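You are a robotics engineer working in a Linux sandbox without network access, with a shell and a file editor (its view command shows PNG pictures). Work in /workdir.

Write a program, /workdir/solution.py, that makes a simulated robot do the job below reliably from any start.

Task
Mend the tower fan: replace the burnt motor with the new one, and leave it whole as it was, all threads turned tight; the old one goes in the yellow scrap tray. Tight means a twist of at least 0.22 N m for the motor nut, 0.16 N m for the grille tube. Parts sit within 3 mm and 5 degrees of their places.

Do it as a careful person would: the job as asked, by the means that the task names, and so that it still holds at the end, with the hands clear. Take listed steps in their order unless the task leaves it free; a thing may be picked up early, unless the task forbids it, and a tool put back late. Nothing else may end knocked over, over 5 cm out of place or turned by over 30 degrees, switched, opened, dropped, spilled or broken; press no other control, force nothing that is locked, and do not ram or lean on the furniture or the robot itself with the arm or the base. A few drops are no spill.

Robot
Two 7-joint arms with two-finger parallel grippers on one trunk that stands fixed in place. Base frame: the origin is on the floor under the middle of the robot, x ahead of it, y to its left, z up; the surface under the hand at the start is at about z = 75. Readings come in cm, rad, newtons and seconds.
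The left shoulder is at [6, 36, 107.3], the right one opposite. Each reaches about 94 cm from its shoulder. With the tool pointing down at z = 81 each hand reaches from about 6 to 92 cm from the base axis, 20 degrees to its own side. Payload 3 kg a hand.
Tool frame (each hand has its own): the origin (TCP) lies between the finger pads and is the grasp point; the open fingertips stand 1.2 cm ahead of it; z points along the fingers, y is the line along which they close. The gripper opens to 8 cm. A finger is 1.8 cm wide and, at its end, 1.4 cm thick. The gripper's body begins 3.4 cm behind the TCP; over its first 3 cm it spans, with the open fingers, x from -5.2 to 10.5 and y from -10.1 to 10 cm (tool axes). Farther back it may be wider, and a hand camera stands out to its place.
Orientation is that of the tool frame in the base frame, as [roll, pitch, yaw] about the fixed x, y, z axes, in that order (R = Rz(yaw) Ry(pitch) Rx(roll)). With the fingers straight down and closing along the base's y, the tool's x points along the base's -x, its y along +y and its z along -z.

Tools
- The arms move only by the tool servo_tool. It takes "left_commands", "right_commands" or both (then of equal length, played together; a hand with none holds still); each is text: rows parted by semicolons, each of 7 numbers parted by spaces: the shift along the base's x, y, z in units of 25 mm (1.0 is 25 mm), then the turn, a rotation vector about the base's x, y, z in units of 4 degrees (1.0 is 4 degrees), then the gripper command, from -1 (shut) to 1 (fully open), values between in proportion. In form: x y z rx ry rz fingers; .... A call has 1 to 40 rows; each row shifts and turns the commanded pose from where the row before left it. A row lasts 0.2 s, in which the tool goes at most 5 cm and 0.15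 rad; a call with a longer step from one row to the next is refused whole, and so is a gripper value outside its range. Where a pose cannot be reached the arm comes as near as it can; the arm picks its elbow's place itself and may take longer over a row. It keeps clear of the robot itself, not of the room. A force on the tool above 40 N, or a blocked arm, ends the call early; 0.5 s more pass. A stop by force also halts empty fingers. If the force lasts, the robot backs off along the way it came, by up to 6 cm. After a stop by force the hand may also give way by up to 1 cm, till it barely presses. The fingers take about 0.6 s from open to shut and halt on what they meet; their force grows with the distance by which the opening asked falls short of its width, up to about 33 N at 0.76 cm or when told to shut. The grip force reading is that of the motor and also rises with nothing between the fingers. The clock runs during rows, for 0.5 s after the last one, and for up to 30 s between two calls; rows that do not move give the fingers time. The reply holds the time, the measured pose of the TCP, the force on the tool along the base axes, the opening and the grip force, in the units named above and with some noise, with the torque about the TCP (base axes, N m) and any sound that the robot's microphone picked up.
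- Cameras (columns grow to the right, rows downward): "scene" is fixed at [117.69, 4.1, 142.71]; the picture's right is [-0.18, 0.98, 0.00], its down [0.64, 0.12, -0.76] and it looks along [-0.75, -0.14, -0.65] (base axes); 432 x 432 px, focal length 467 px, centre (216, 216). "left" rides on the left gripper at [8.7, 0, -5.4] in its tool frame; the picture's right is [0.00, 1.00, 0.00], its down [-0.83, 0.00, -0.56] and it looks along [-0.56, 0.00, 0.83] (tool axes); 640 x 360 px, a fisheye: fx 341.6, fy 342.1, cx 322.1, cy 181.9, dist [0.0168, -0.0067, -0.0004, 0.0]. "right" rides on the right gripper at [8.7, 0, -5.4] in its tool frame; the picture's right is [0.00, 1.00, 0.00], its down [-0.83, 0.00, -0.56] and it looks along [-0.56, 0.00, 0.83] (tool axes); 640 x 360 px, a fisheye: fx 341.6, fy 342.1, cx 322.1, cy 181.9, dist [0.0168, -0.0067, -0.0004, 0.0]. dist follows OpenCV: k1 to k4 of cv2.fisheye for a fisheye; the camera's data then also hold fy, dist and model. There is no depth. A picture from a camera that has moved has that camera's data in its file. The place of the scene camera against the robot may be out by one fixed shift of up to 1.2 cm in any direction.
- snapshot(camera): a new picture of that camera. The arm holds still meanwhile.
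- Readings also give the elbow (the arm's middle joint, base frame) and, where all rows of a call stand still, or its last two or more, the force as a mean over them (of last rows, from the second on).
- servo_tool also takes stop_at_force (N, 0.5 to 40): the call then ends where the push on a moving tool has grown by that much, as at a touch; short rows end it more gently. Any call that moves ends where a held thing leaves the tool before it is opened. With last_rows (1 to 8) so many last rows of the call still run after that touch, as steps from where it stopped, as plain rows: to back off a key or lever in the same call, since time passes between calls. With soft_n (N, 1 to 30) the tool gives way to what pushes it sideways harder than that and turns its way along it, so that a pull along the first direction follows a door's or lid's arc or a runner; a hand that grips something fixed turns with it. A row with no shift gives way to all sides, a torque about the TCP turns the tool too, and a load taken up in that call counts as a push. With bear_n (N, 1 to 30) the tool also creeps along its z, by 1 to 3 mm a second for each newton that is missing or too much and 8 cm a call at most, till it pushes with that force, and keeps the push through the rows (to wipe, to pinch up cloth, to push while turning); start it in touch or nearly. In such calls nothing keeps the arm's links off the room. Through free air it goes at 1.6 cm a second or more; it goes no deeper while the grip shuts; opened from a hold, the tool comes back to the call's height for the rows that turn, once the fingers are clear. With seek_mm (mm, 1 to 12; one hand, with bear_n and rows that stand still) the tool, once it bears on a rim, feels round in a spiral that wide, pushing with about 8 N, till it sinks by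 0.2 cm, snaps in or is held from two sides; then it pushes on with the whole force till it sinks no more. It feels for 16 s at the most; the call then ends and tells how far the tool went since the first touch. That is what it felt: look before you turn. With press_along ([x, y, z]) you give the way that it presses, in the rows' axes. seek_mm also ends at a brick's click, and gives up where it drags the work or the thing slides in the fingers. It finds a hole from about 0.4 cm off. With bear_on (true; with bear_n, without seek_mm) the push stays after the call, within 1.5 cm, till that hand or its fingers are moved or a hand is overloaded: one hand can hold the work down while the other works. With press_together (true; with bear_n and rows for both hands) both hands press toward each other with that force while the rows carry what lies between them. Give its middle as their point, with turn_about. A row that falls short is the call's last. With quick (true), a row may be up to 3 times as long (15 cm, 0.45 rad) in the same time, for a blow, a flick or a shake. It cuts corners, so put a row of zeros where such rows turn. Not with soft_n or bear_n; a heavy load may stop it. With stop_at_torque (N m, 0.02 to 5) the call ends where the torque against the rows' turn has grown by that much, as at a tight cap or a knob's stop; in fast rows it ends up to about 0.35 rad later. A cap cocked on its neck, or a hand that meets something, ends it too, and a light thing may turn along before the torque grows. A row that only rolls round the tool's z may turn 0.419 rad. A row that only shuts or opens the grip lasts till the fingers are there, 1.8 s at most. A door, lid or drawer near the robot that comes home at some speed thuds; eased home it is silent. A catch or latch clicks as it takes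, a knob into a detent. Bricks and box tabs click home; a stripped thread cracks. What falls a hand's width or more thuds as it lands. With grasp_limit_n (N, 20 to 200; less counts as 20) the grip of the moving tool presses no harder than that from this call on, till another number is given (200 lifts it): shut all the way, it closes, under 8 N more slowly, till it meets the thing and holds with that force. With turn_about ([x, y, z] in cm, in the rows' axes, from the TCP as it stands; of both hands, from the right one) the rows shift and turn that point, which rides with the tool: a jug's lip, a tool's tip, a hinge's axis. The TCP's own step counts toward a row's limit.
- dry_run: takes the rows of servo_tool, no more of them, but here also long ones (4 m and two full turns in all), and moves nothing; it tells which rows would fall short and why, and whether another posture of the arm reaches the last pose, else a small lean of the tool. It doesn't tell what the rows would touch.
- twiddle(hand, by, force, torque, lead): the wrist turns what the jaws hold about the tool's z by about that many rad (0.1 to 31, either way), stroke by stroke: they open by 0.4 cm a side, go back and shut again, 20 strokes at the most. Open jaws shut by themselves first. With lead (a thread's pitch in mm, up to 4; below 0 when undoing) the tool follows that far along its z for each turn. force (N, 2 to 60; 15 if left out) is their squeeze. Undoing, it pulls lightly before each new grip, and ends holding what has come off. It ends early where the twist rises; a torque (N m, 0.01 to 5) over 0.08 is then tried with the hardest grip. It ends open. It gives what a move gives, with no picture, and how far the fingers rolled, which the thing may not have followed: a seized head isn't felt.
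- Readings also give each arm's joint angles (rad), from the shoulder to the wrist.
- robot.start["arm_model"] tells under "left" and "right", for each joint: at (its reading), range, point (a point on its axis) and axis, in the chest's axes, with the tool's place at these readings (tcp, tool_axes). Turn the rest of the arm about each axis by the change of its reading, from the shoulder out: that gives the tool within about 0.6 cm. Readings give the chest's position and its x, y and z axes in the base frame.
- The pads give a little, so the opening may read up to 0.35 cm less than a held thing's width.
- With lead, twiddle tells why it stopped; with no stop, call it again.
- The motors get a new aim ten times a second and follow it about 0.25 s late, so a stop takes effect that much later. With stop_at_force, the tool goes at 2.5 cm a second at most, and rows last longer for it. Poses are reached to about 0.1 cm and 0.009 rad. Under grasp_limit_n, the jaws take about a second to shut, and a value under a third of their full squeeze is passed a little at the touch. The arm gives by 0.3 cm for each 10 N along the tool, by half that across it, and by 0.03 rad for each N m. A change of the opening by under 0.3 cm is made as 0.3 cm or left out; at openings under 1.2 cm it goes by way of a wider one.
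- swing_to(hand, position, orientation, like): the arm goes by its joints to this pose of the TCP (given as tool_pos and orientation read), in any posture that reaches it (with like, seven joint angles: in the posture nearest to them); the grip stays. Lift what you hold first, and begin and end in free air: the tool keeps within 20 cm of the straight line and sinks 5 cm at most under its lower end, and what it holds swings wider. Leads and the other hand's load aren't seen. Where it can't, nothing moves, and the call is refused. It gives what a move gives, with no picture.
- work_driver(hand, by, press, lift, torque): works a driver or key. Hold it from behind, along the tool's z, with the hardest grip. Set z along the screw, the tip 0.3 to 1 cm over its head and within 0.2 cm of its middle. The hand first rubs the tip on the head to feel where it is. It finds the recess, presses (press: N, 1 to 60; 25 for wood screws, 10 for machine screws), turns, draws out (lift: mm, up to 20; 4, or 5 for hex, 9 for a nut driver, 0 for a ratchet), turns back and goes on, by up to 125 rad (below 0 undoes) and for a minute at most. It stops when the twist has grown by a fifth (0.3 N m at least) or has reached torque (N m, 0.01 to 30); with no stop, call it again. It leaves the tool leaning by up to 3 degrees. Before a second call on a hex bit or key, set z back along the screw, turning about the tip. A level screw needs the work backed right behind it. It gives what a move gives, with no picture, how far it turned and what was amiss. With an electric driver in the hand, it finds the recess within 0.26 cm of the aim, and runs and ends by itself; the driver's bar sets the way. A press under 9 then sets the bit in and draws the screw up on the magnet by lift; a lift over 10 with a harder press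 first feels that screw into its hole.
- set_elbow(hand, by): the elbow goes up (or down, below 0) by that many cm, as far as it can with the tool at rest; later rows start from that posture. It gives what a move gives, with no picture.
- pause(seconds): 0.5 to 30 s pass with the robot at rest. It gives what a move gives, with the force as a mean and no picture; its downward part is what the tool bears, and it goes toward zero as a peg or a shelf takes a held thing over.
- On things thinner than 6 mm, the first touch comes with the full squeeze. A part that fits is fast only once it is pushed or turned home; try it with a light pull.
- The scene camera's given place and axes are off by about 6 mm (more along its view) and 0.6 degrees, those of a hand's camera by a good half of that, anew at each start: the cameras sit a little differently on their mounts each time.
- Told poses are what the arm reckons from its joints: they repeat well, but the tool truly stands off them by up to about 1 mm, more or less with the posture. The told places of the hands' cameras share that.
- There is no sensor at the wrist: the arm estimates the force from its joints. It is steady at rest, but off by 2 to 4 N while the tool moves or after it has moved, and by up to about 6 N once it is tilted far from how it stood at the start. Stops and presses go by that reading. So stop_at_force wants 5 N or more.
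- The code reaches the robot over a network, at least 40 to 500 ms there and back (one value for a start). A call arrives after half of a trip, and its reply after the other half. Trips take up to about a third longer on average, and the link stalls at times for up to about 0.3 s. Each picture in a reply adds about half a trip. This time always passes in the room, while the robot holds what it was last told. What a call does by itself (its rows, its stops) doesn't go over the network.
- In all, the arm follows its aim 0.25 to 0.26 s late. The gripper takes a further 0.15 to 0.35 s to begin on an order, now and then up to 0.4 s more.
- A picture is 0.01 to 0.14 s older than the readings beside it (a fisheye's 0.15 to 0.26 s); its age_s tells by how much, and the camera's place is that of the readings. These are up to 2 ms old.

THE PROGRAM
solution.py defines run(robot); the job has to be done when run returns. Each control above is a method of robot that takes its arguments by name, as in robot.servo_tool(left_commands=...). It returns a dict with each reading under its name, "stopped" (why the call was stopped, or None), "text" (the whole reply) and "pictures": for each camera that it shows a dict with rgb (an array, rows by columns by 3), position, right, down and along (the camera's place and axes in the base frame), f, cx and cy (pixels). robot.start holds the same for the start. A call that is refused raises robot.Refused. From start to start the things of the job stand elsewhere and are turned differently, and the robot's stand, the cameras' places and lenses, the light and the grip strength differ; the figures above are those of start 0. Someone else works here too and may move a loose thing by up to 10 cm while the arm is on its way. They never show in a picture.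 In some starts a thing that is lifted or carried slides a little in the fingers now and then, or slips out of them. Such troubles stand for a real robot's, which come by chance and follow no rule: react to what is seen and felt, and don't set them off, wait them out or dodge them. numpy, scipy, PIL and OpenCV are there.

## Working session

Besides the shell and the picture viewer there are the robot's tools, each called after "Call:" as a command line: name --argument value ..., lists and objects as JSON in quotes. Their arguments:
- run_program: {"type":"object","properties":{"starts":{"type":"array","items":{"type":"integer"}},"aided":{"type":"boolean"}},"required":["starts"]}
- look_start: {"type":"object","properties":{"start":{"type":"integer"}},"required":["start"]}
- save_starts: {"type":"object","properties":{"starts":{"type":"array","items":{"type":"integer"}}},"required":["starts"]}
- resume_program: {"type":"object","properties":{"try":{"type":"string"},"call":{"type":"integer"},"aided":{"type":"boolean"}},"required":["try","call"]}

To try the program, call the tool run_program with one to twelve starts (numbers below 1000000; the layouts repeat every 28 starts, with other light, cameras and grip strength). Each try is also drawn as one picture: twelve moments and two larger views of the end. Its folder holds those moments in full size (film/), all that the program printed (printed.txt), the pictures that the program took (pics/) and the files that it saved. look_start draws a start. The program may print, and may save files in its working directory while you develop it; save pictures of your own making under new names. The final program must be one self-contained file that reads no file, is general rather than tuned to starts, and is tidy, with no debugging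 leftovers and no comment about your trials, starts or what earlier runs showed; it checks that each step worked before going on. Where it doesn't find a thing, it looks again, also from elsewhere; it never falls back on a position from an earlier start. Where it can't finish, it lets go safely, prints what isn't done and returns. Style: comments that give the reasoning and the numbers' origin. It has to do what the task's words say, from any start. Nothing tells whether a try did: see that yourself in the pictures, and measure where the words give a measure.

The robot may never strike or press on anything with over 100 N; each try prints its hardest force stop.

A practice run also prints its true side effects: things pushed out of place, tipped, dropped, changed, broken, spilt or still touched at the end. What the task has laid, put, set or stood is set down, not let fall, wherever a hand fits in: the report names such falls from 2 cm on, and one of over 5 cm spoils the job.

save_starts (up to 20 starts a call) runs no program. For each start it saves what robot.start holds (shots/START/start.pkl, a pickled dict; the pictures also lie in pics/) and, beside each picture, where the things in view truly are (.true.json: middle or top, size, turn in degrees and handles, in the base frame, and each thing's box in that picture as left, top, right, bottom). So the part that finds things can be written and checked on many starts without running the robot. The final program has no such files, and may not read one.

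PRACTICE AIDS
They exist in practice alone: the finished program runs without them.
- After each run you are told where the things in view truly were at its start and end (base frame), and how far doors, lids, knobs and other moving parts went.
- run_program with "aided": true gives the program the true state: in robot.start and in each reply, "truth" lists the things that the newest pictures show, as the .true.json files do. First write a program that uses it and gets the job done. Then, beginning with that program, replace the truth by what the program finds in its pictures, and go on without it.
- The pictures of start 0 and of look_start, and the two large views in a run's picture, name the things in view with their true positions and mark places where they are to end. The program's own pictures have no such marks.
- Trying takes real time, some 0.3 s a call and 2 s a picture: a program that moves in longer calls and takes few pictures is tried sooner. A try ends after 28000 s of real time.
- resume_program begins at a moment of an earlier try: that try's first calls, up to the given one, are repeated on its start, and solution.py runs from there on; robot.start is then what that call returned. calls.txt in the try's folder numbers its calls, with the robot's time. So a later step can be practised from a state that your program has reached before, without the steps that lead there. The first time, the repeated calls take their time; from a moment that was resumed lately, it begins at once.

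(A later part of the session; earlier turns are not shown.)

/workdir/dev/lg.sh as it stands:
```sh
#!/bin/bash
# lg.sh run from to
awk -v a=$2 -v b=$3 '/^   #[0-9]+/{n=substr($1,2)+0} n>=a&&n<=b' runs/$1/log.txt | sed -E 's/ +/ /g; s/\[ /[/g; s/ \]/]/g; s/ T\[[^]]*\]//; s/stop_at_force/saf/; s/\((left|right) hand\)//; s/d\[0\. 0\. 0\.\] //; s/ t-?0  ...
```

Call:
run_program --starts '[0,1,2,4,22,15,7,17]' --aided true

```text
start 0: the program ran to its end; ended at 443 s after 233 calls; force stops 0; side effects: none; picture: runs/038_start0/film.png
truly, at the start (base frame, cm): tower fan base middle [74.4, -12.4, 77.0], turned 161.0 degrees; new motor middle [50.3, 11.0, 77.4], turned 161.0 degrees; blower drum middle [74.4, -12.4, 86.5], turned 161.0 degrees; grille tube middle [74.4, -12.4, 84.2], turned 161.0 degrees; top cap middle [74.4, -12.4, 91.5], turned 161.0 degrees; yellow scrap tray top [45.3, -7.2, 75.4], turned -153.0 degrees; tower fan leaflet middle [61.6, -33.8, 88.3], turned 173.0 degrees
truly, at the end (base frame, cm): tower fan base middle [74.5, -12.3, 77.0], turned 164.0 degrees; new motor middle [51.2, 12.5, 76.2], turned 151.0 degrees; motor sleeve middle [58.1, -1.9, 75.8], turned -152.0 degrees; blower drum middle [38.2, 6.1, 80.1], turned -162.0 degrees; motor nut middle [62.1, -12.0, 76.6], turned 17.0 degrees; grille tube middle [70.0, 3.9, 81.6], turned 4.0 degrees; top cap middle [70.0, 3.9, 88.9], turned 4.0 degrees; burnt motor middle [44.9, -7.0, 77.8], turned -118.0 degrees; yellow scrap tray top [45.3, -7.2, 75.4], turned -153.0 degrees; yellow scrap tray middle [45.3, -7.2, 76.7], turned -153.0 degrees
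g outside); the commanded pose is now the measured one
[203] again: the arm was stopped: stopped in row 7 (right hand): the arm was blocked (forearm on something outside); the commanded pose is now the measured one
[207] again: the arm was stopped: stopped in row 7 (right hand): the arm was blocked (forearm on something outside); the commanded pose is now the measured one
[214] again: the new motor was not where it was expected
[216] again: the arm was stopped: stopped in row 5 (right hand): the arm was blocked; the commanded pose is now the measured one
[218] again: the arm was stopped: stopped in row 3 (right hand): the arm was blocked (upper arm on something outside); the commanded pose is now the measured one
[218] Not done: fitting the new motor, and all that follows it (Unfinished('the arm was stopped: stopped in row 3 (right hand): the arm was blocked (upper arm on something outside); the commanded pose is now the measured one')).
[219] again: the arm was stopped: stopped in row 3 (right hand): the arm was blocked (upper arm on something outside); the commanded pose is now the measured one
[221] again: the arm was stopped: stopped in row 3 (right hand): the arm was blocked (upper arm on something outside); the commanded pose is now the measured one
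[223] again: the arm was stopped: stopped in row 3 (right hand): the arm was blocked (upper arm on something outside); the commanded pose is now the measured one
[225] again: the arm was stopped: stopped in row 3 (right hand): the arm was blocked (upper arm on something outside); the commanded pose is now the measured one
[227] again: the arm was stopped: stopped in row 3 (right hand): the arm was blocked (upper arm on something outside); the commanded pose is now the measured one
[229] again: the arm was stopped: stopped in row 3 (right hand): the arm was blocked (upper arm on something outside); the commanded pose is now the measured one
[231] again: the arm was stopped: stopped in row 3 (right hand): the arm was blocked (upper arm on something outside); the commanded pose is now the measured one
[233] again: the arm was stopped: stopped in row 3 (right hand): the arm was blocked (upper arm on something outside); the commanded pose is now the measured one
[233] The hand could not be drawn back (Unfinished('the arm was stopped: stopped in row 3 (right hand): the arm was blocked (upper arm on something outside); the commanded pose is now the measured one')).
[233] REAL 754 s, cpu 24 s, calls 233, pics 42

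start 1: the program ran to its end; ended at 680 s after 362 calls; force stops 0; side effects: none; picture: runs/038_start1/film.png
truly, at the start (base frame, cm): tower fan base middle [74.3, 4.8, 77.0], turned -137.0 degrees; new motor middle [68.3, 20.1, 77.4], turned -168.0 degrees; blower drum middle [74.3, 4.8, 86.5], turned -137.0 degrees; grille tube middle [74.3, 4.8, 84.2], turned -137.0 degrees; top cap middle [74.3, 4.8, 91.5], turned -137.0 degrees; yellow scrap tray top [54.6, 0.3, 75.4], turned -122.0 degrees; yellow scrap tray middle [54.6, 0.3, 76.7], turned -122.0 degrees
truly, at the end (base frame, cm): tower fan base middle [75.0, 4.8, 77.0], turned -156.0 degrees; blower drum middle [75.0, 4.9, 86.5], turned -140.0 degrees; grille tube middle [75.0, 4.8, 84.2], turned -49.0 degrees; top cap middle [75.0, 4.8, 91.5], turned -51.0 degrees; burnt motor middle [53.8, 0.0, 76.6], turned 53.0 degrees; yellow scrap tray top [53.8, -0.2, 75.4], turned -123.0 degrees
[150] INJECTED drop of burnt motor (1, 3, 1.6, 0)
[152] again: it slipped out of the fingers
[158] again: the hand has no room at the burnt motor
[361] The fan is mended.
[362] REAL 1176 s, cpu 23 s, calls 362, pics 69

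start 2: the program ran to its end; ended at 762 s after 380 calls; force stops 0; side effects: none; picture: runs/038_start2/film.png
truly, at the start (base frame, cm): tower fan base middle [73.9, 12.1, 77.0], turned -81.0 degrees; new motor middle [64.0, 0.3, 77.4], turned 99.0 degrees; blower drum middle [73.9, 12.1, 86.5], turned -81.0 degrees; grille tube middle [73.9, 12.1, 84.2], turned -81.0 degrees; top cap middle [73.9, 12.1, 91.5], turned -81.0 degrees; yellow scrap tray top [80.3, -10.0, 75.4], turned -64.0 degrees
truly, at the end (base frame, cm): tower fan base middle [74.2, 12.6, 77.0], turned -93.0 degrees; blower drum middle [74.1, 12.7, 86.5], turned -87.0 degrees; grille tube middle [74.2, 12.6, 84.2], turned 39.0 degrees; top cap middle [74.2, 12.6, 91.5], turned 38.0 degrees; burnt motor middle [80.4, -9.7, 77.8], turned -38.0 degrees; yellow scrap tray top [80.3, -10.0, 75.4], turned -64.0 degrees
[133] INJECTED drop of motor sleeve (1, 3.5, 0.9, 0)
[135] again: it slipped out of the fingers
[171] INJECTED drop of burnt motor (1, 3, 1.0, 0)
[175] again: the burnt motor slid in the fingers
[379] The fan is mended.
[380] REAL 1261 s, cpu 19 s, calls 380, pics 75

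start 4: the program ran to its end; ended at 784 s after 373 calls; force stops 0; side effects: none; picture: runs/038_start4/film.png
truly, at the start (base frame, cm): tower fan base middle [73.5, 18.3, 77.0], turned -117.0 degrees; new motor middle [65.1, 27.5, 77.4], turned 106.0 degrees; blower drum middle [73.5, 18.3, 86.5], turned -117.0 degrees; grille tube middle [73.5, 18.3, 84.2], turned -117.0 degrees; top cap middle [73.5, 18.3, 91.5], turned -117.0 degrees; yellow scrap tray top [66.0, -9.6, 75.4], turned -107.0 degrees; yellow scrap tray middle [66.0, -9.6, 76.7], turned -107.0 degrees
truly, at the end (base frame, cm): tower fan base middle [74.3, 17.5, 77.0], turned -120.0 degrees; blower drum middle [74.2, 17.5, 86.5], turned -112.0 degrees; grille tube middle [74.3, 17.5, 84.2], turned 51.0 degrees; top cap middle [74.3, 17.5, 91.5], turned 47.0 degrees; burnt motor middle [64.2, -8.9, 76.6], turned -72.0 degrees; yellow scrap tray top [66.0, -9.5, 75.4], turned -107.0 degrees
[133] INJECTED drop of motor sleeve (1, 3.5, 1.0, 0)
[135] again: it slipped out of the fingers
[173] INJECTED drop of burnt motor (1, 3, 0.8, 0)
[175] again: it slipped out of the fingers
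[372] The fan is mended.
[373] REAL 1358 s, cpu 28 s, calls 373, pics 72

start 22: the program ran to its end; ended at 777 s after 347 calls; force stops 0; side effects: none; picture: runs/038_start22/film.png
truly, at the start (base frame, cm): tower fan base middle [77.8, -13.0, 77.0], turned -123.0 degrees; new motor middle [46.0, 6.7, 77.4], turned -112.0 degrees; blower drum middle [77.8, -13.0, 86.5], turned -123.0 degrees; grille tube middle [77.8, -13.0, 84.2], turned -123.0 degrees; top cap middle [77.8, -13.0, 91.5], turned -123.0 degrees; yellow scrap tray top [60.2, 2.2, 75.4], turned -117.0 degrees; yellow scrap tray middle [60.2, 2.2, 76.7], turned -117.0 degrees; tower fan leaflet middle [72.9, -41.1, 88.3], turned 178.0 degrees
truly, at the end (base frame, cm): tower fan base middle [78.3, -12.8, 77.0], turned -131.0 degrees; new motor middle [78.3, -12.8, 80.0], turned -160.0 degrees; blower drum middle [78.3, -12.9, 86.5], turned -125.0 degrees; grille tube middle [78.3, -12.8, 84.2], turned 39.0 degrees; top cap middle [78.3, -12.8, 91.5], turned 37.0 degrees; burnt motor middle [60.1, 2.0, 77.8], turned -146.0 degrees; yellow scrap tray top [60.2, 2.2, 75.4], turned -117.0 degrees
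[156] again: the new motor has been moved
[170] INJECTED drop of new motor (0, 4.5, 0, 25)
[172] again: it slipped out of the fingers
[346] The fan is mended.
[347] REAL 1361 s, cpu 19 s, calls 347, pics 65

start 15: the program ran to its end; ended at 736 s after 366 calls; force stops 0; side effects: none; picture: runs/038_start15/film.png
truly, at the start (base frame, cm): tower fan base middle [75.0, -14.1, 77.0], turned -120.0 degrees; new motor middle [59.6, -3.0, 77.4], turned -131.0 degrees; blower drum middle [75.0, -14.1, 86.5], turned -120.0 degrees; grille tube middle [75.0, -14.1, 84.2], turned -120.0 degrees; top cap middle [75.0, -14.1, 91.5], turned -120.0 degrees; yellow scrap tray top [46.5, -12.4, 75.4], turned -163.0 degrees; tower fan leaflet middle [73.2, -40.3, 88.3], turned 178.0 degrees
truly, at the end (base frame, cm): tower fan base middle [75.0, -14.4, 77.0], turned -128.0 degrees; new motor middle [75.0, -14.3, 80.0], turned 175.0 degrees; blower drum middle [75.0, -14.3, 86.5], turned -128.0 degrees; grille tube middle [75.0, -14.4, 84.2], turned 26.0 degrees; top cap middle [75.0, -14.4, 91.5], turned 26.0 degrees; burnt motor middle [46.1, -12.4, 77.8], turned -46.0 degrees; yellow scrap tray top [46.5, -12.4, 75.4], turned -163.0 degrees; yellow scrap tray middle [46.5, -12.4, 76.7], turned -163.0 degrees
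[148] INJECTED drop of burnt motor (1, 3, 1.4, 0)
[152] again: the burnt motor slid in the fingers
[188] INJECTED drop of new motor (0, 4.5, 0, 25)
[190] again: it slipped out of the fingers
[365] The fan is mended.
[366] REAL 1256 s, cpu 18 s, calls 366, pics 69

start 7: the program ran to its end; ended at 441 s after 198 calls; force stops 0; side effects: none; picture: runs/038_start7/film.png
truly, at the start (base frame, cm): tower fan base middle [76.5, 12.2, 77.0], turned -33.0 degrees; new motor middle [85.0, 1.5, 77.4], turned 45.0 degrees; blower drum middle [76.5, 12.2, 86.5], turned -33.0 degrees; grille tube middle [76.5, 12.2, 84.2], turned -33.0 degrees; top cap middle [76.5, 12.2, 91.5], turned -33.0 degrees; yellow scrap tray top [77.6, -12.9, 75.4], turned -110.0 degrees; yellow scrap tray middle [77.6, -12.9, 76.7], turned -110.0 degrees
truly, at the end (base frame, cm): tower fan base middle [76.4, 12.2, 77.0], turned -33.0 degrees; new motor middle [85.0, 1.5, 77.4], turned 45.0 degrees; motor sleeve middle [67.8, -2.7, 75.8], turned -46.0 degrees; blower drum middle [79.9, 28.0, 80.1], turned -18.0 degrees; motor nut middle [64.3, 7.9, 76.6], turned 175.0 degrees; grille tube middle [64.2, 24.1, 81.6], turned 121.0 degrees; top cap middle [64.2, 24.1, 88.8], turned 121.0 degrees; burnt motor middle [71.5, 7.2, 77.4], turned -33.0 degrees; yellow scrap tray top [77.6, -12.9, 75.4], turned -110.0 degrees
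[64] again: it slipped out of the fingers
[67] again: the blower drum slid in the fingers
[69] again: the arm fell short of its goal
[155] INJECTED drop of burnt motor (1, 3, 7, 0)
[157] again: it slipped out of the fingers
[167] again: the burnt motor was not where it was expected
[172] again: the burnt motor was not where it was expected
[177] again: the burnt motor was not where it was expected
[182] again: the burnt motor was not where it was expected
[187] again: the burnt motor was not where it was expected
[192] again: the burnt motor was not where it was expected
[197] again: the burnt motor was not where it was expected
[197] Not done: putting the burnt motor in the tray, and all that follows it (Unfinished('the burnt motor was not where it was expected')).
[198] REAL 736 s, cpu 38 s, calls 198, pics 45

start 17: the program ran to its end; ended at 861 s after 455 calls; force stops 0; side effects: none; picture: runs/038_start17/film.png
truly, at the start (base frame, cm): tower fan base middle [78.9, 16.0, 77.0], turned -57.0 degrees; new motor middle [69.3, -3.7, 77.4], turned 57.0 degrees; blower drum middle [78.9, 16.0, 86.5], turned -57.0 degrees; grille tube middle [78.9, 16.0, 84.2], turned -57.0 degrees; top cap middle [78.9, 16.0, 91.5], turned -57.0 degrees; yellow scrap tray top [86.6, -7.3, 75.4], turned 88.0 degrees
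truly, at the end (base frame, cm): tower fan base middle [79.2, 17.1, 77.0], turned -71.0 degrees; blower drum middle [79.2, 17.2, 86.5], turned -63.0 degrees; grille tube middle [79.2, 17.1, 84.2], turned 82.0 degrees; top cap middle [79.2, 17.1, 91.5], turned 82.0 degrees; burnt motor middle [84.5, -7.5, 77.8], turned -95.0 degrees; yellow scrap tray top [86.7, -7.3, 75.4], turned 88.0 degrees
[132] again: it slipped out of the fingers
[226] INJECTED drop of new motor (0, 4.5, 0, 20)
[228] again: it slipped out of the fingers
[395] INJECTED drop of grille tube (0, 8, 0, 0)
[397] again: it slipped out of the fingers
[454] The fan is mended.
[455] REAL 1470 s, cpu 31 s, calls 455, pics 90
```

```bash
cd /workdir; dev/lg.sh 038_start0 186 222 260 | grep -v "^again" | cut -c1-260; echo; dev/lg.sh 038_start7 60 78 260 | cut -c1-260;  dev/lg.sh 038_start7 155 172 200 | cut -c1-160; grep -l "was blocked" runs/*/log.txt
```

```text
 #186 366s(4) r n9 -> [50.33 10.97 82.41] y62.0 l35.2 F[0.2 -0.1 -1.] w2.34 
 #187 367s(1) r n1 -> [50.34 10.98 82.4] y62.0 l35.2 F[0.3 -0.2 -0.5] w3.54 
 #188 368s(1) r n5 -> [50.34 10.98 82.4] y62.0 l35.2 F[0.1 -0.3 -0.4] w3.54 
INJECTED drop of new motor (0, 4.5, 0, 35)
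 truth [('new motor', [51.2, 12.5, 76.2], 90)]
 #190 370s(2) r n1 -> [50.34 10.98 82.4] y62.0 l35.2 F[0.3 0. -0.5] w0.00 
 #191 370s(1) r n1 -> [50.33 10.98 82.4] y62.0 l35.2 F[0.3 0.1 -0.6] w0.00 
 #192 372s(1) r n1 -> [50.33 10.98 82.4] y62.0 l35.2 F[0. -0.1 -0.6] w4.20 
 #193 373s(1) r n3 d[0. 0. 0.4] -> [50.31 10.98 82.8] y62.0 l34.9 F[0.6 -0.4 -1.6] w4.20 
 #194 376s(4) r n17 d[-7.68 -8.7 23.2] t-16 -> [50.1 10.74 95.63] y62.0 l34.8 F[0. 0.6 -0.7] w4.20 right hand out of reach, approached as far as the arm can: row 5 (row 5: the arm would meet the other arm; short by 2.4 cm and 0.0 rad)
 #195 378s(2) l n7 d[-4.98 2.54 12.] -> [36.99 32.42 126.26] y-9.7 l0.0 F[0.2 -0.4 -0.3] w8.01 
 #196 379s(1) r n1 -> [50.1 10.75 95.61] y62.0 l34.9 F[0.2 0.7 -0.4] w6.00 
 #197 382s(2) r n9 d[0. 0. 7.] -> [50.07 10.74 102.6] y62.0 l35.2 F[0.3 0.5 -1.3] w6.00 
 #198 383s(1) r n1 -> [50.07 10.74 102.6] y62.0 l35.2 F[0.2 0.4 -1.1] w4.20 
 #199 387s(4) r n16 d[0.11 -0.05 -19.8] -> [50.25 10.83 91.78] y61.6 l-0.1 F[0.7 -0.8 -1.6] w4.20 the right forearm leant on something, up to 45 N|hardest press of base, trunk or arm so far: 44 N|stopped in row 13 : the arm was blocked (forearm on something ou
 #200 388s(1) r n1 -> [50.24 10.83 91.77] y61.6 l-0.1 F[0.7 -0.5 -1.9] w6.00 hardest press of base, trunk or arm so far: 44 N
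 #201 391s(3) r n9 d[0. 0. 7.] -> [50.27 10.79 98.78] y61.6 l-0.2 F[1.3 0.3 -1.7] w6.00 hardest press of base, trunk or arm so far: 44 N
 #202 392s(1) r n1 -> [50.27 10.79 98.78] y61.6 l-0.2 F[1.5 0.1 -2.] w4.20 hardest press of base, trunk or arm so far: 44 N
 #203 395s(3) r n9 d[-0.09 -0.1 -15.98] -> [50.39 10.74 88.02] y61.7 l0.2 F[1.7 0.4 -1.1] w4.20 the right forearm leant on something, up to 43 N|hardest press of base, trunk or arm so far: 44 N|stopped in row 7 : the arm was blocked (forearm on something outsi
 #204 396s(1) r n1 -> [50.38 10.75 88.03] y61.7 l0.2 F[1.4 0.5 -1.3] w6.00 hardest press of base, trunk or arm so far: 44 N
 #205 398s(2) r n9 d[0. 0. 7.] -> [50.41 10.74 95.06] y61.7 l0.1 F[1.8 0. -2.1] w6.00 hardest press of base, trunk or arm so far: 44 N
 #206 399s(1) r n1 -> [50.41 10.74 95.05] y61.7 l0.1 F[2. 0. -2.1] w4.20 hardest press of base, trunk or arm so far: 44 N
 #207 401s(2) r n7 d[-0.23 -0.05 -12.25] -> [50.21 10.71 83.12] y61.8 l0.1 F[2.7 0. -1.7] w4.20 the right forearm leant on something, up to 40 N|hardest press of base, trunk or arm so far: 44 N|stopped in row 7 : the arm was blocked (forearm on something outsi
 #208 402s(1) r n1 -> [50.2 10.73 83.13] y61.8 l0.1 F[2.2 0.2 -1.7] w6.00 hardest press of base, trunk or arm so far: 44 N
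 #209 405s(3) r n9 d[0. 0. 7.] -> [50.28 10.74 90.16] y61.7 l0.3 F[1.5 -0.1 -2.8] w6.00 hardest press of base, trunk or arm so far: 44 N
 #210 406s(1) r n1 -> [50.28 10.74 90.16] y61.7 l0.3 F[1.7 0. -2.5] w4.20 hardest press of base, trunk or arm so far: 44 N
 #211 408s(2) r n6 d[-0.1 -0.05 -7.36] -> [50.13 10.68 82.81] y61.7 l0.0 F[1.2 0.1 -1.] w4.20 hardest press of base, trunk or arm so far: 44 N
 #212 look 
 sight new motor None e0.42 c0.15 FAILED
 #213 411s(4) r n14 d[-6.83 -7.25 23.19] t-15 -> [43.27 3.38 106.03] y46.6 l-0.2 F[0.4 0.9 -0.9] w4.20 hardest press of base, trunk or arm so far: 44 N
 #214 look 
 sight base [74.38 -12.28 75.] e0.98 c0.59 err[-0.12 0.02 0.] tilt0 yaw164.0
 #215 416s(4) r n1 -> [43.28 3.39 106.03] y46.6 l-0.2 F[0.3 0.9 -1.] w6.00 hardest press of base, trunk or arm so far: 44 N
 #216 419s(3) r n15 d[-1.29 -33.27 8.27] t-37 -> [42.72 1.37 107.97] y42.9 l-0.4 F[0.5 -1.4 -0.2] w6.00 the right upper arm leant on something, up to 83 N|hardest press of base, trunk or arm so far: 81 N|stopped in row 5 : the arm was blocked
 #217 420s(1) r n1 -> [42.74 1.36 107.96] y42.9 l-0.4 F[0.7 -1.6 -0.4] w7.80 hardest press of base, trunk or arm so far: 81 N
 #218 422s(2) r n13 d[-0.75 -31.24 6.34] t-33 -> [42.56 1.45 108.27] y41.5 l-0.6 F[1. -0.8 -2.2] w7.80 the right upper arm leant on something, up to 54 N|hardest press of base, trunk or arm so far: 81 N|stopped in row 3 : the arm was blocked (upper arm on some
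Not done: fitting the new motor, and all that follows it (Unfinished('the arm was stopped: stopped in row 3 : the arm was blocked (upper arm on something outside); the commanded pose is now the measured one')).
 #219 424s(2) r n13 d[-0.57 -31.33 6.03] t-32 -> [42.16 1.53 108.59] y40.4 l-0.7 F[1.4 -0.7 -1.9] w7.80 the right upper arm leant on something, up to 136 N|hardest press of base, trunk or arm so far: 126 N|stopped in row 3 : the arm was blocked (upper arm on s
 #220 425s(1) r n1 -> [42.16 1.52 108.61] y40.4 l-0.7 F[0.9 -0.5 -1.4] w7.80 hardest press of base, trunk or arm so far: 126 N
 #221 427s(2) r n13 d[-0.17 -31.4 5.69] t-31 -> [41.99 1.53 108.84] y39.3 l-0.7 F[0. -1.8 -2.1] w7.80 the right upper arm leant on something, up to 33 N|hardest press of base, trunk or arm so far: 126 N|stopped in row 3 : the arm was blocked (upper arm on some
 #222 428s(1) r n1 -> [41.99 1.53 108.84] y39.3 l-0.7 F[0. -1.6 -2.1] w7.80 hardest press of base, trunk or arm so far: 126 N

 #60 117s(2) l n13 d[-0.03 -0.05 -5.73] -> [76.34 12.25 88.97] y-18.7 l-0.1 F[-0.4 0.3 0.5] w5.82 saf=8 
 #61 119s(3) l n1 -> [76.34 12.24 88.98] y-18.7 l-0.1 F[-0.4 0.2 0.5] w3.98 
 #62 121s(2) l n7 d[0. 0. 1.6] -> [76.31 12.25 90.64] y-18.7 l-0.1 F[0.6 0.5 -1.3] w3.98 saf=15 
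 #63 look 
 held blower drum slide 0.00 best other e0.76 c0.66 nominal err[-0.39 0.06 -0.05] tilt0 yaw-32.0
 #64 125s(5) l n16 d[3.73 15.75 -6.52] t13 -> [80.23 28.09 84.96] y-6.0 l-0.0 F[-0.2 -1.4 2.5] w2.62 stopped in row 15 : the held thing left the tool
again: it slipped out of the fingers
 #65 126s(1) l n1 -> [80.24 28.09 84.97] y-6.0 l0.0 F[0.1 -1.2 2.3] w2.59 
 #66 127s(2) l n4 d[-0.2 -0.09 -0.85] -> [80.22 27.96 84.96] y-6.0 l-0.2 F[-1.3 -0.9 15.5] w2.56 
 #67 look 
again: the blower drum slid in the fingers
 #68 128s(1) l n1 -> [80.23 27.97 84.96] y-6.0 l-0.2 F[-1. -0.8 15.5] w2.56 
 #69 130s(2) l n4 d[-0.19 0.03 1.46] -> [79.82 28.1 85.42] y-6.5 l0.3 F[1.5 -0.4 -0.9] w0.50 
again: the arm fell short of its goal
 #70 130s(1) l n1 -> [79.83 28.1 85.44] y-6.5 l0.3 F[1.6 -0.4 -0.9] w0.50 
 #71 132s(2) l n4 d[0.21 -0.1 0.98] -> [80.05 27.98 86.39] y-6.0 l-0.4 F[0.2 0.4 -1.5] w0.50 
 #72 look 
 #73 133s(2) l n3 d[0. 0. -0.86] -> [80.04 27.99 85.58] y-6.0 l-0.4 F[1. -1.2 0.5] w0.50 saf=8 
 #74 135s(2) l n33 d[0. 0. -3.75] -> [80.07 27.97 85.31] y-6.0 l-0.4 F[0.7 -0.5 0.8] w0.50 saf=5 stopped in row 6 : FORCE
 #75 136s(1) l n1 -> [80.07 27.97 85.3] y-6.0 l-0.4 F[0.9 -0.6 0.1] w5.86 
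 #76 138s(1) l n5 d[0. 0. 3.1] -> [80.08 27.97 88.4] y-6.0 l-0.4 F[0. 0. -1.9] w5.86 
 #77 look 
 sight blower drum [79.78 27.97 75.] e0.89 c0.99 err[-0.12 -0.03 0.05] tilt0 yaw-18.0
taking off the motor nut
 #78 139s(1) l n1 -> [80.08 27.97 88.4] y-6.0 l-0.4 F[0.2 0. -2.] w6.14 
 #155 275s(2) l n5 -> [71.24 7.28 83.53] y-18.6 l-0.1 F[1.1 1. -2.1] w3.55 
INJECTED drop of burnt motor (1, 3, 7, 0)
 truth [('burnt motor', [71.5, 7.2, 77.4], 0)]
 #157 276s(1) l n1 -> [71.24 7.27 83.53] y-18.6 l-0.1 F[1.2 0.9 -2.1] w0.00 
again: it slipped out of the fingers
 #158 277s(1) l n1 -> [71.24 7.27 83.53] y-18.6 l-0.1 F[1. 1. -2.] w0.00 
 #159 278s(1) l n1 -> [71.24 7.27 83.53] y-18.6 l-0.1 F[1.3 1. -2.] w4.18 
 #160 282s(3) l n14 d[-9.1 4.01 22.47] t-5 -> [62.16 11.33 105.98] y-23.6 l-0.2 F[0. 0.3 -1.1] w4.18 
 #161 look 
 sight base [76.22 12.27 75.] e0.98 c0.99 err[-0.18 0.07 0.] tilt0 yaw-33.0
 #162 288s(5) l n13 d[-20.16 18.56 8.33] t14 -> [41.98 29.81 114.34] y-10.0 l0.1 F[1.2 -1.8 -2.4] w4.18 
 #163 297s(7) r n40 d[29.22 37.11 -18.15] t204 -> [71.23 7.21 96.23] y-146.3 l0.1 F[0.8 -0.2 -0.4] w8.00 
 #164 298s(1) r n3 d[0.13 0.09 -1.45] -> [71.3 7.34 94.76] y-146.3 l0.1 F[1. -0.8 1.4] w8.00 
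 #165 look 
 #166 306s(6) r n38 d[-8.36 -5.55 11.24] t-180 -> [62.84 1.85 106.05] y33.5 l-0.2 F[1.2 -1.3 0.7] w8.00 
 #167 look TRAY [78.1 -13.2 75.]
 sight base [76.78 12.11 75.] e0.98 c0.98 err[0.38 -0.09 0.] tilt0 yaw-33.0
again: the burnt motor was not where it was expected
 #168 311s(2) r n1 -> [62.84 1.85 106.05] y33.6 l-0.1 F[1.1 -1.4 0.7] w8.00 
 #169 319s(8) r n38 d[8.96 5.29 -11.35] t180 -> [71.9 7.23 94.7] y-147.2 l0.2 F[-0.8 1.2 0.] w8.00 
 #170 look TRAY [77.45 -12.65 75.]
 #171 328s(6) r n38 d[-8.47 -5.57 11.3] t-180 -> [63.36 1.56 105.96] y33.4 l0.0 F[0.1 -1.6 -0.4] w8.00 
 #172 look 
 sight base [76.75 12.12 75.] e0.99 c0.99 err[0.35 -0.08 0.] tilt0 yaw-33.0
again: the burnt motor was not where it was expected
runs/033_start0/log.txt
runs/038_start0/log.txt
```

View /workdir/runs/038_start0/film.png

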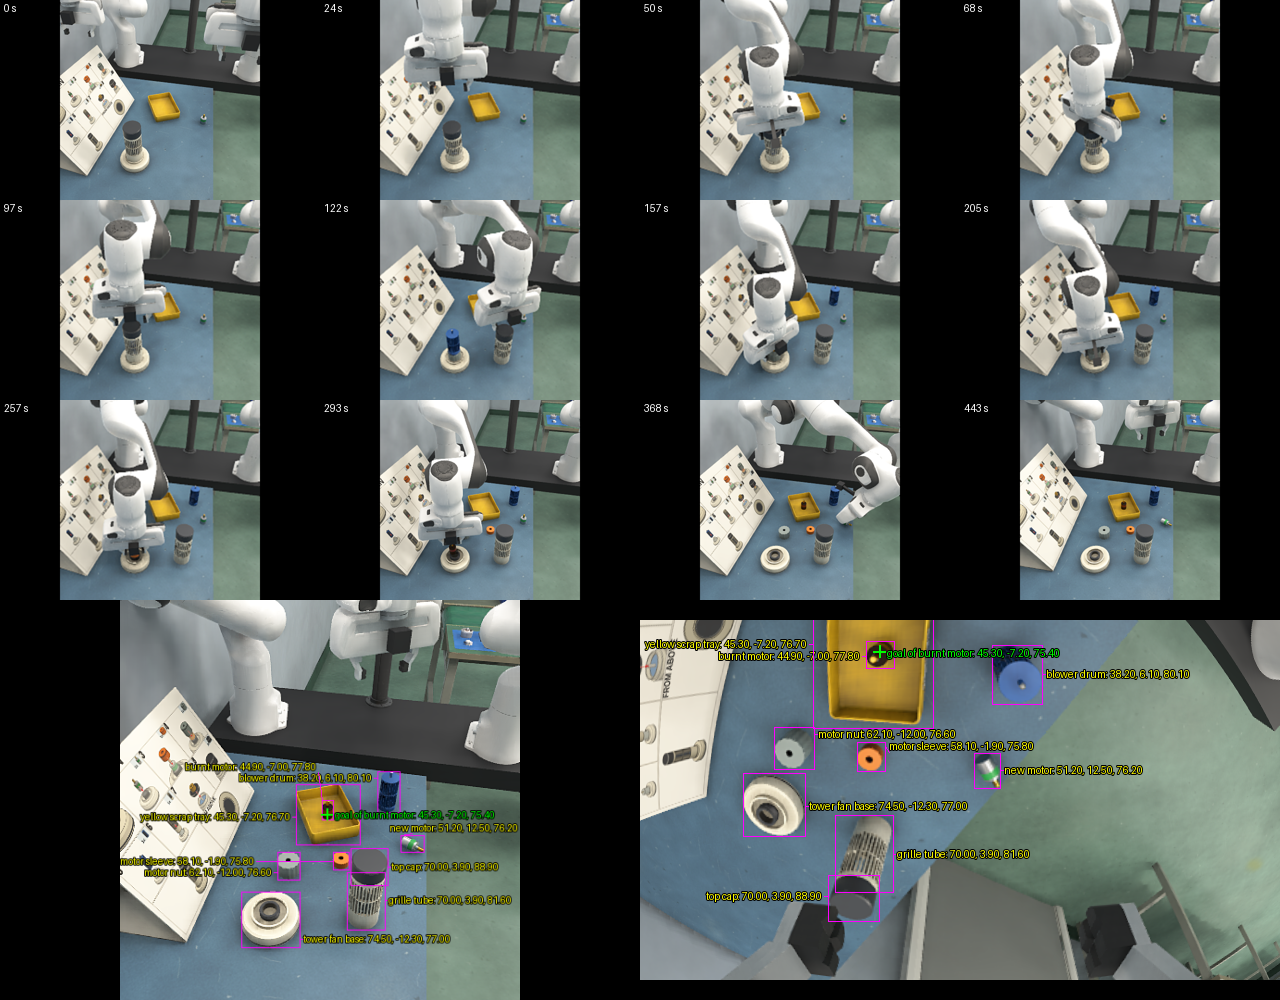

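```bash
cd /workdir && ls && wc -l src/*.py dev/wrap.py && cat build.sh inj.sh && cat src/00_head.py src/30_arm.py
```

```text
build.sh
dev
inj.sh
lib0.py
mk.sh
mont.py
ov.py
pics
probe.sh
runs
shots
solution.py
src
start0
v
   73 src/00_head.py
  160 src/10_parts.py
   95 src/20_view.py
  231 src/25_fit.py
  167 src/30_arm.py
  214 src/40_room.py
  228 src/50_look.py
  646 src/60_job.py
   69 dev/wrap.py
 1883 total
#!/bin/bash
# build.sh [dev]
cd /workdir; cat src/*.py > solution.py; [ "$1" = dev ] && cat dev/wrap.py >> solution.py; python3 -m py_compile solution.py; python3 -m pyflakes solution.py 2>/dev/null; rm -rf __pycache__; wc -l solution.py
#!/bin/bash
cd /workdir; ( cat dev/inject.py; echo "BASES=$(cat dev/bases.txt)"; cat ) | ./probe.sh
"""Mend the tower fan.

From the bottom up the fan is: base, motor, sleeve, motor nut (threaded), blower drum and grille
tube (threaded).  The bearing plate and the top cap stay on the tube.  One hand takes the parts
off and stands them on the table, swaps the motors and builds the fan up again.  The base is
loose, so the hand presses it on the table while it turns a thread.

Everything is found with the hand cameras and looked at again just before it is touched, after
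it is lifted and after it is let go.  Lengths are in cm, angles in degrees, forces in N.
"""
import re
from contextlib import suppress
from dataclasses import dataclass, field, replace
from functools import cached_property
from itertools import product

import cv2
import numpy as np
from scipy.spatial.transform import Rotation

TABLE = 75.0                                # height of the table top, from the robot's description
UP = np.array([0.0, 0.0, 1.0])


class Unfinished(Exception):
    """The job cannot be taken any further."""


class Mishap(Exception):
    """A step went otherwise than planned; it is begun again from a new look."""


class Cramped(Mishap):
    def __init__(self, part):
        super().__init__(f"the hand has no room at the {part.name}")
        self.part = part


def unit(v):
    v = np.asarray(v, float)
    return v / np.linalg.norm(v, axis=-1, keepdims=True)


def apart(a, b):
    """The level distance between points."""
    return np.linalg.norm(np.asarray(a)[..., :2] - np.asarray(b)[..., :2], axis=-1)


def frame_about(axis):
    """A rotation whose third column is the given axis."""
    x = unit(np.cross([0, 1, 0] if abs(axis[1]) < 0.9 else [1, 0, 0], axis))
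    return np.column_stack([x, np.cross(axis, x), axis])


def ring_points(radius, height, angles):
    return np.stack(np.broadcast_arrays(radius * np.cos(angles), radius * np.sin(angles), height), -1)


def circle(count):
    return np.linspace(0, 2 * np.pi, count, endpoint=False)


def grid(*axes):
    return np.stack(np.meshgrid(*axes, indexing="ij"), -1).reshape(-1, len(axes)).astype(float)


def disc_points(centre, radius, step):
    """A level grid of points round a centre."""
    offsets = step * np.arange(-int(radius / step), int(radius / step) + 1)
    points = grid(offsets, offsets, [0])
    return centre + points[np.linalg.norm(points, axis=1) <= radius]


# ---------------------------------------------------------------- the arms

DOWN = np.diag([-1.0, 1.0, -1.0])           # the tool's axes with the fingers straight down
# From the arm model: the wrist joint lies this far back from the TCP and this far off the tool's
# axis.  It gets 71.9 cm from the shoulder at the most, and is kept just short of that.
WRIST_BACK, WRIST_OFF, STRETCH = 20.7, 8.8, 71.2
# The last joint turns 164 degrees either way from a middle that lies 45 degrees to one side.
ROLL_MIDDLE, ROLL_SPAN = {"left": -45, "right": 45}, 140
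GIVE = 0.065                                # a press takes the aim so many cm under the tool for each N (measured)
ROW_SHIFT, ROW_TURN = 2.5, 4.0              # the units of servo_tool's rows


@dataclass
class Tool:
    """A pose of the tool.  Its closing direction stays level; a lean over 0 raises the camera's side."""
    pos: np.ndarray
    yaw: float
    lean: float = 0.0

    @cached_property
    def rot(self):
        yaw, lean = Rotation.from_rotvec([[0, 0, self.yaw], [0, self.lean, 0]], degrees=True).as_matrix()
        return yaw @ DOWN @ lean

    def at_height(self, z):
        return Tool(np.append(self.pos[:2], z), self.yaw, self.lean)

    def raised(self, dz):
        return self.at_height(self.pos[2] + dz)

    def toward(self, other, share):
        return Tool(*(a + share * (b - a) for a, b in
                      [(self.pos, other.pos), (self.yaw, other.yaw), (self.lean, other.lean)]))


def tool_for(hold, foot, yaw):
    """The tool pose at which a part, held at this pose in the tool frame, stands upright on this foot."""
    lean = np.degrees(np.arctan2(hold.axis[0], -hold.axis[2]))
    return Tool(foot - Tool(foot, yaw, lean).rot @ hold.foot, yaw, lean)


def stood_back(tool):
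    """A hand that leans its camera down looks farther out; from this pose it sees what is under the tool."""
    return replace(tool, pos=tool.pos - 0.5 * min(tool.lean, 0) * unit(tool.rot[:, 0] * [1, 1, 0]))


class Arm:
    """One arm with its gripper and its camera."""

    def __init__(self, robot, side):
        self.robot, self.side, self.reply = robot, side, robot.start
        self.shoulder = robot.start["chest position"] + np.array(robot.start["arm_model"][side]["point"][0])
        self.asked_opening = min(self.opening, 8.0)
        self.white = table_colour(robot.start["pictures"][side]["rgb"])
        self.mount_error, self.calibrated = np.zeros(6), False
        self.sag = 0.0                              # how far a press has left its aim under the tool
        self.sounds = []                            # a pop is the cap coming off, a snap is its going home

    def reading(self, name):
        return np.array(self.reply[f"{self.side}_{name}"], float)

    @property
    def pos(self):
        return self.reading("tool_pos")

    @property
    def rot(self):
        return Rotation.from_euler("xyz", self.reading("orientation")).as_matrix()

    @property
    def opening(self):
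        return float(self.reading("grip_width"))

    @property
    def tool(self):
        rot = self.rot
        return self.unwound(Tool(self.pos, *np.degrees(np.arctan2([-rot[0, 1], rot[2, 0]], [rot[1, 1], -rot[2, 2]]))))

    def outward(self, pos):
        return unit((pos - self.shoulder) * [1, 1, 0])

    def heading(self, pos):
        way = self.outward(pos)
        return np.degrees(np.arctan2(way[1], way[0]))

    def middle_yaw(self, pos):
        return self.heading(pos) + ROLL_MIDDLE[self.side]

    def unwound(self, tool):
        """The same pose, with its yaw counted the way the wrist gets there."""
        middle = self.middle_yaw(tool.pos)
        return Tool(tool.pos, middle + (tool.yaw - middle + 180) % 360 - 180, tool.lean)

    def wrist(self, tool):
        along, outward = tool.rot[:, 2], self.outward(tool.pos)
        return tool.pos - WRIST_BACK * along - WRIST_OFF * unit(outward - (outward @ along) * along)

    def spare_reach(self, tool):
        return STRETCH - np.linalg.norm(self.wrist(tool) - self.shoulder)

    def drawn_in(self, tool):
        """The pose, brought nearer to the shoulder if it is out of reach."""
        while self.spare_reach(tool) < 0:
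            tool = replace(tool, pos=tool.pos + (self.spare_reach(tool) - 0.02) * self.outward(tool.pos))
        return tool

    def between(self, start, end, share):
        """A pose on the way from start to end.  The way bends in where a turning, leaning hand would not reach."""
        return end if share > 0.9999 else self.drawn_in(start.toward(end, share))

    def view(self, reply):
        return View(reply["pictures"][self.side], self.opening, self.white, self.mount_error)

    def play(self, steps, rests, **options):
        """Run rows of a shift and a rotation vector each; tells whether something stopped them."""
        if steps and self.sag and "bear_n" not in options:
            steps, self.sag = [np.append(self.sag * UP, np.zeros(3))] + steps, 0.0
        rows = [np.append(step[:3] / ROW_SHIFT, step[3:] / ROW_TURN) for step in steps] + [np.zeros(6)] * rests
        texts = [" ".join(f"{v:.5f}" for v in [*row, self.asked_opening / 4 - 1]) for row in rows]
        for first in range(0, len(texts), 40):
            self.reply = self.robot.servo_tool(**{f"{self.side}_commands": ";".join(texts[first:first + 40])}, **options)
            if "bear_n" in options:
                self.sag = GIVE * options["bear_n"]
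            self.sounds += re.findall(r"\b(?:pop|snap)\b", self.reply["text"])
            if self.reply["stopped"]:
                if "left the tool" in self.reply["stopped"]:
                    raise Mishap("it slipped out of the fingers")
                return True
        return False

    def go(self, *stops, step=3.5):
        """Through free air from pose to pose, easing in and out of each."""
        here, rot, steps = self.tool, self.rot, []
        for stop in map(self.unwound, stops):
            swing = np.hypot(stop.yaw - here.yaw, stop.lean - here.lean)
            count = int(max(np.linalg.norm(stop.pos - here.pos) / step, swing / 7.5) * 1.3) + 1
            pace = np.minimum(1, 0.4 * np.minimum(np.arange(count) + 1, count - np.arange(count)))
            pos = here.pos
            for share in np.cumsum(pace) / pace.sum():
                tool = self.between(here, stop, share)
                turn = Rotation.from_matrix(tool.rot @ rot.T).as_rotvec(degrees=True)
                pieces = int(max(np.linalg.norm(tool.pos - pos) / 4.5, np.linalg.norm(turn) / 8.2)) + 1
                steps += [np.append(tool.pos - pos, turn) / pieces] * pieces
                pos, rot = tool.pos, tool.rot
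            here = stop
        if self.play(steps, 2):
            raise Mishap("the arm was stopped: " + self.reply["stopped"])
        if np.linalg.norm(self.pos - here.pos) > 1:
            raise Mishap("the arm fell short of its goal")

    def shift(self, by, step=0.5, **options):
        count = int(np.linalg.norm(by) / step) + 1
        return self.play([np.append(by, [0, 0, 0]) / count] * count, 1, **options)

    def lower_to(self, z, step=0.5, force=8):
        """Go straight down; tells whether the tool met something."""
        return self.shift((z - self.pos[2]) * UP, step, stop_at_force=force)

    def spin(self, angle, step, rests=0, **options):
        count = int(abs(angle) / step) + 1
        return self.play([np.append([0, 0, 0], angle * UP) / count] * count, rests, **options)

    def set_opening(self, opening):
        self.asked_opening = min(opening, 8.0)
        self.play([], 1)
```

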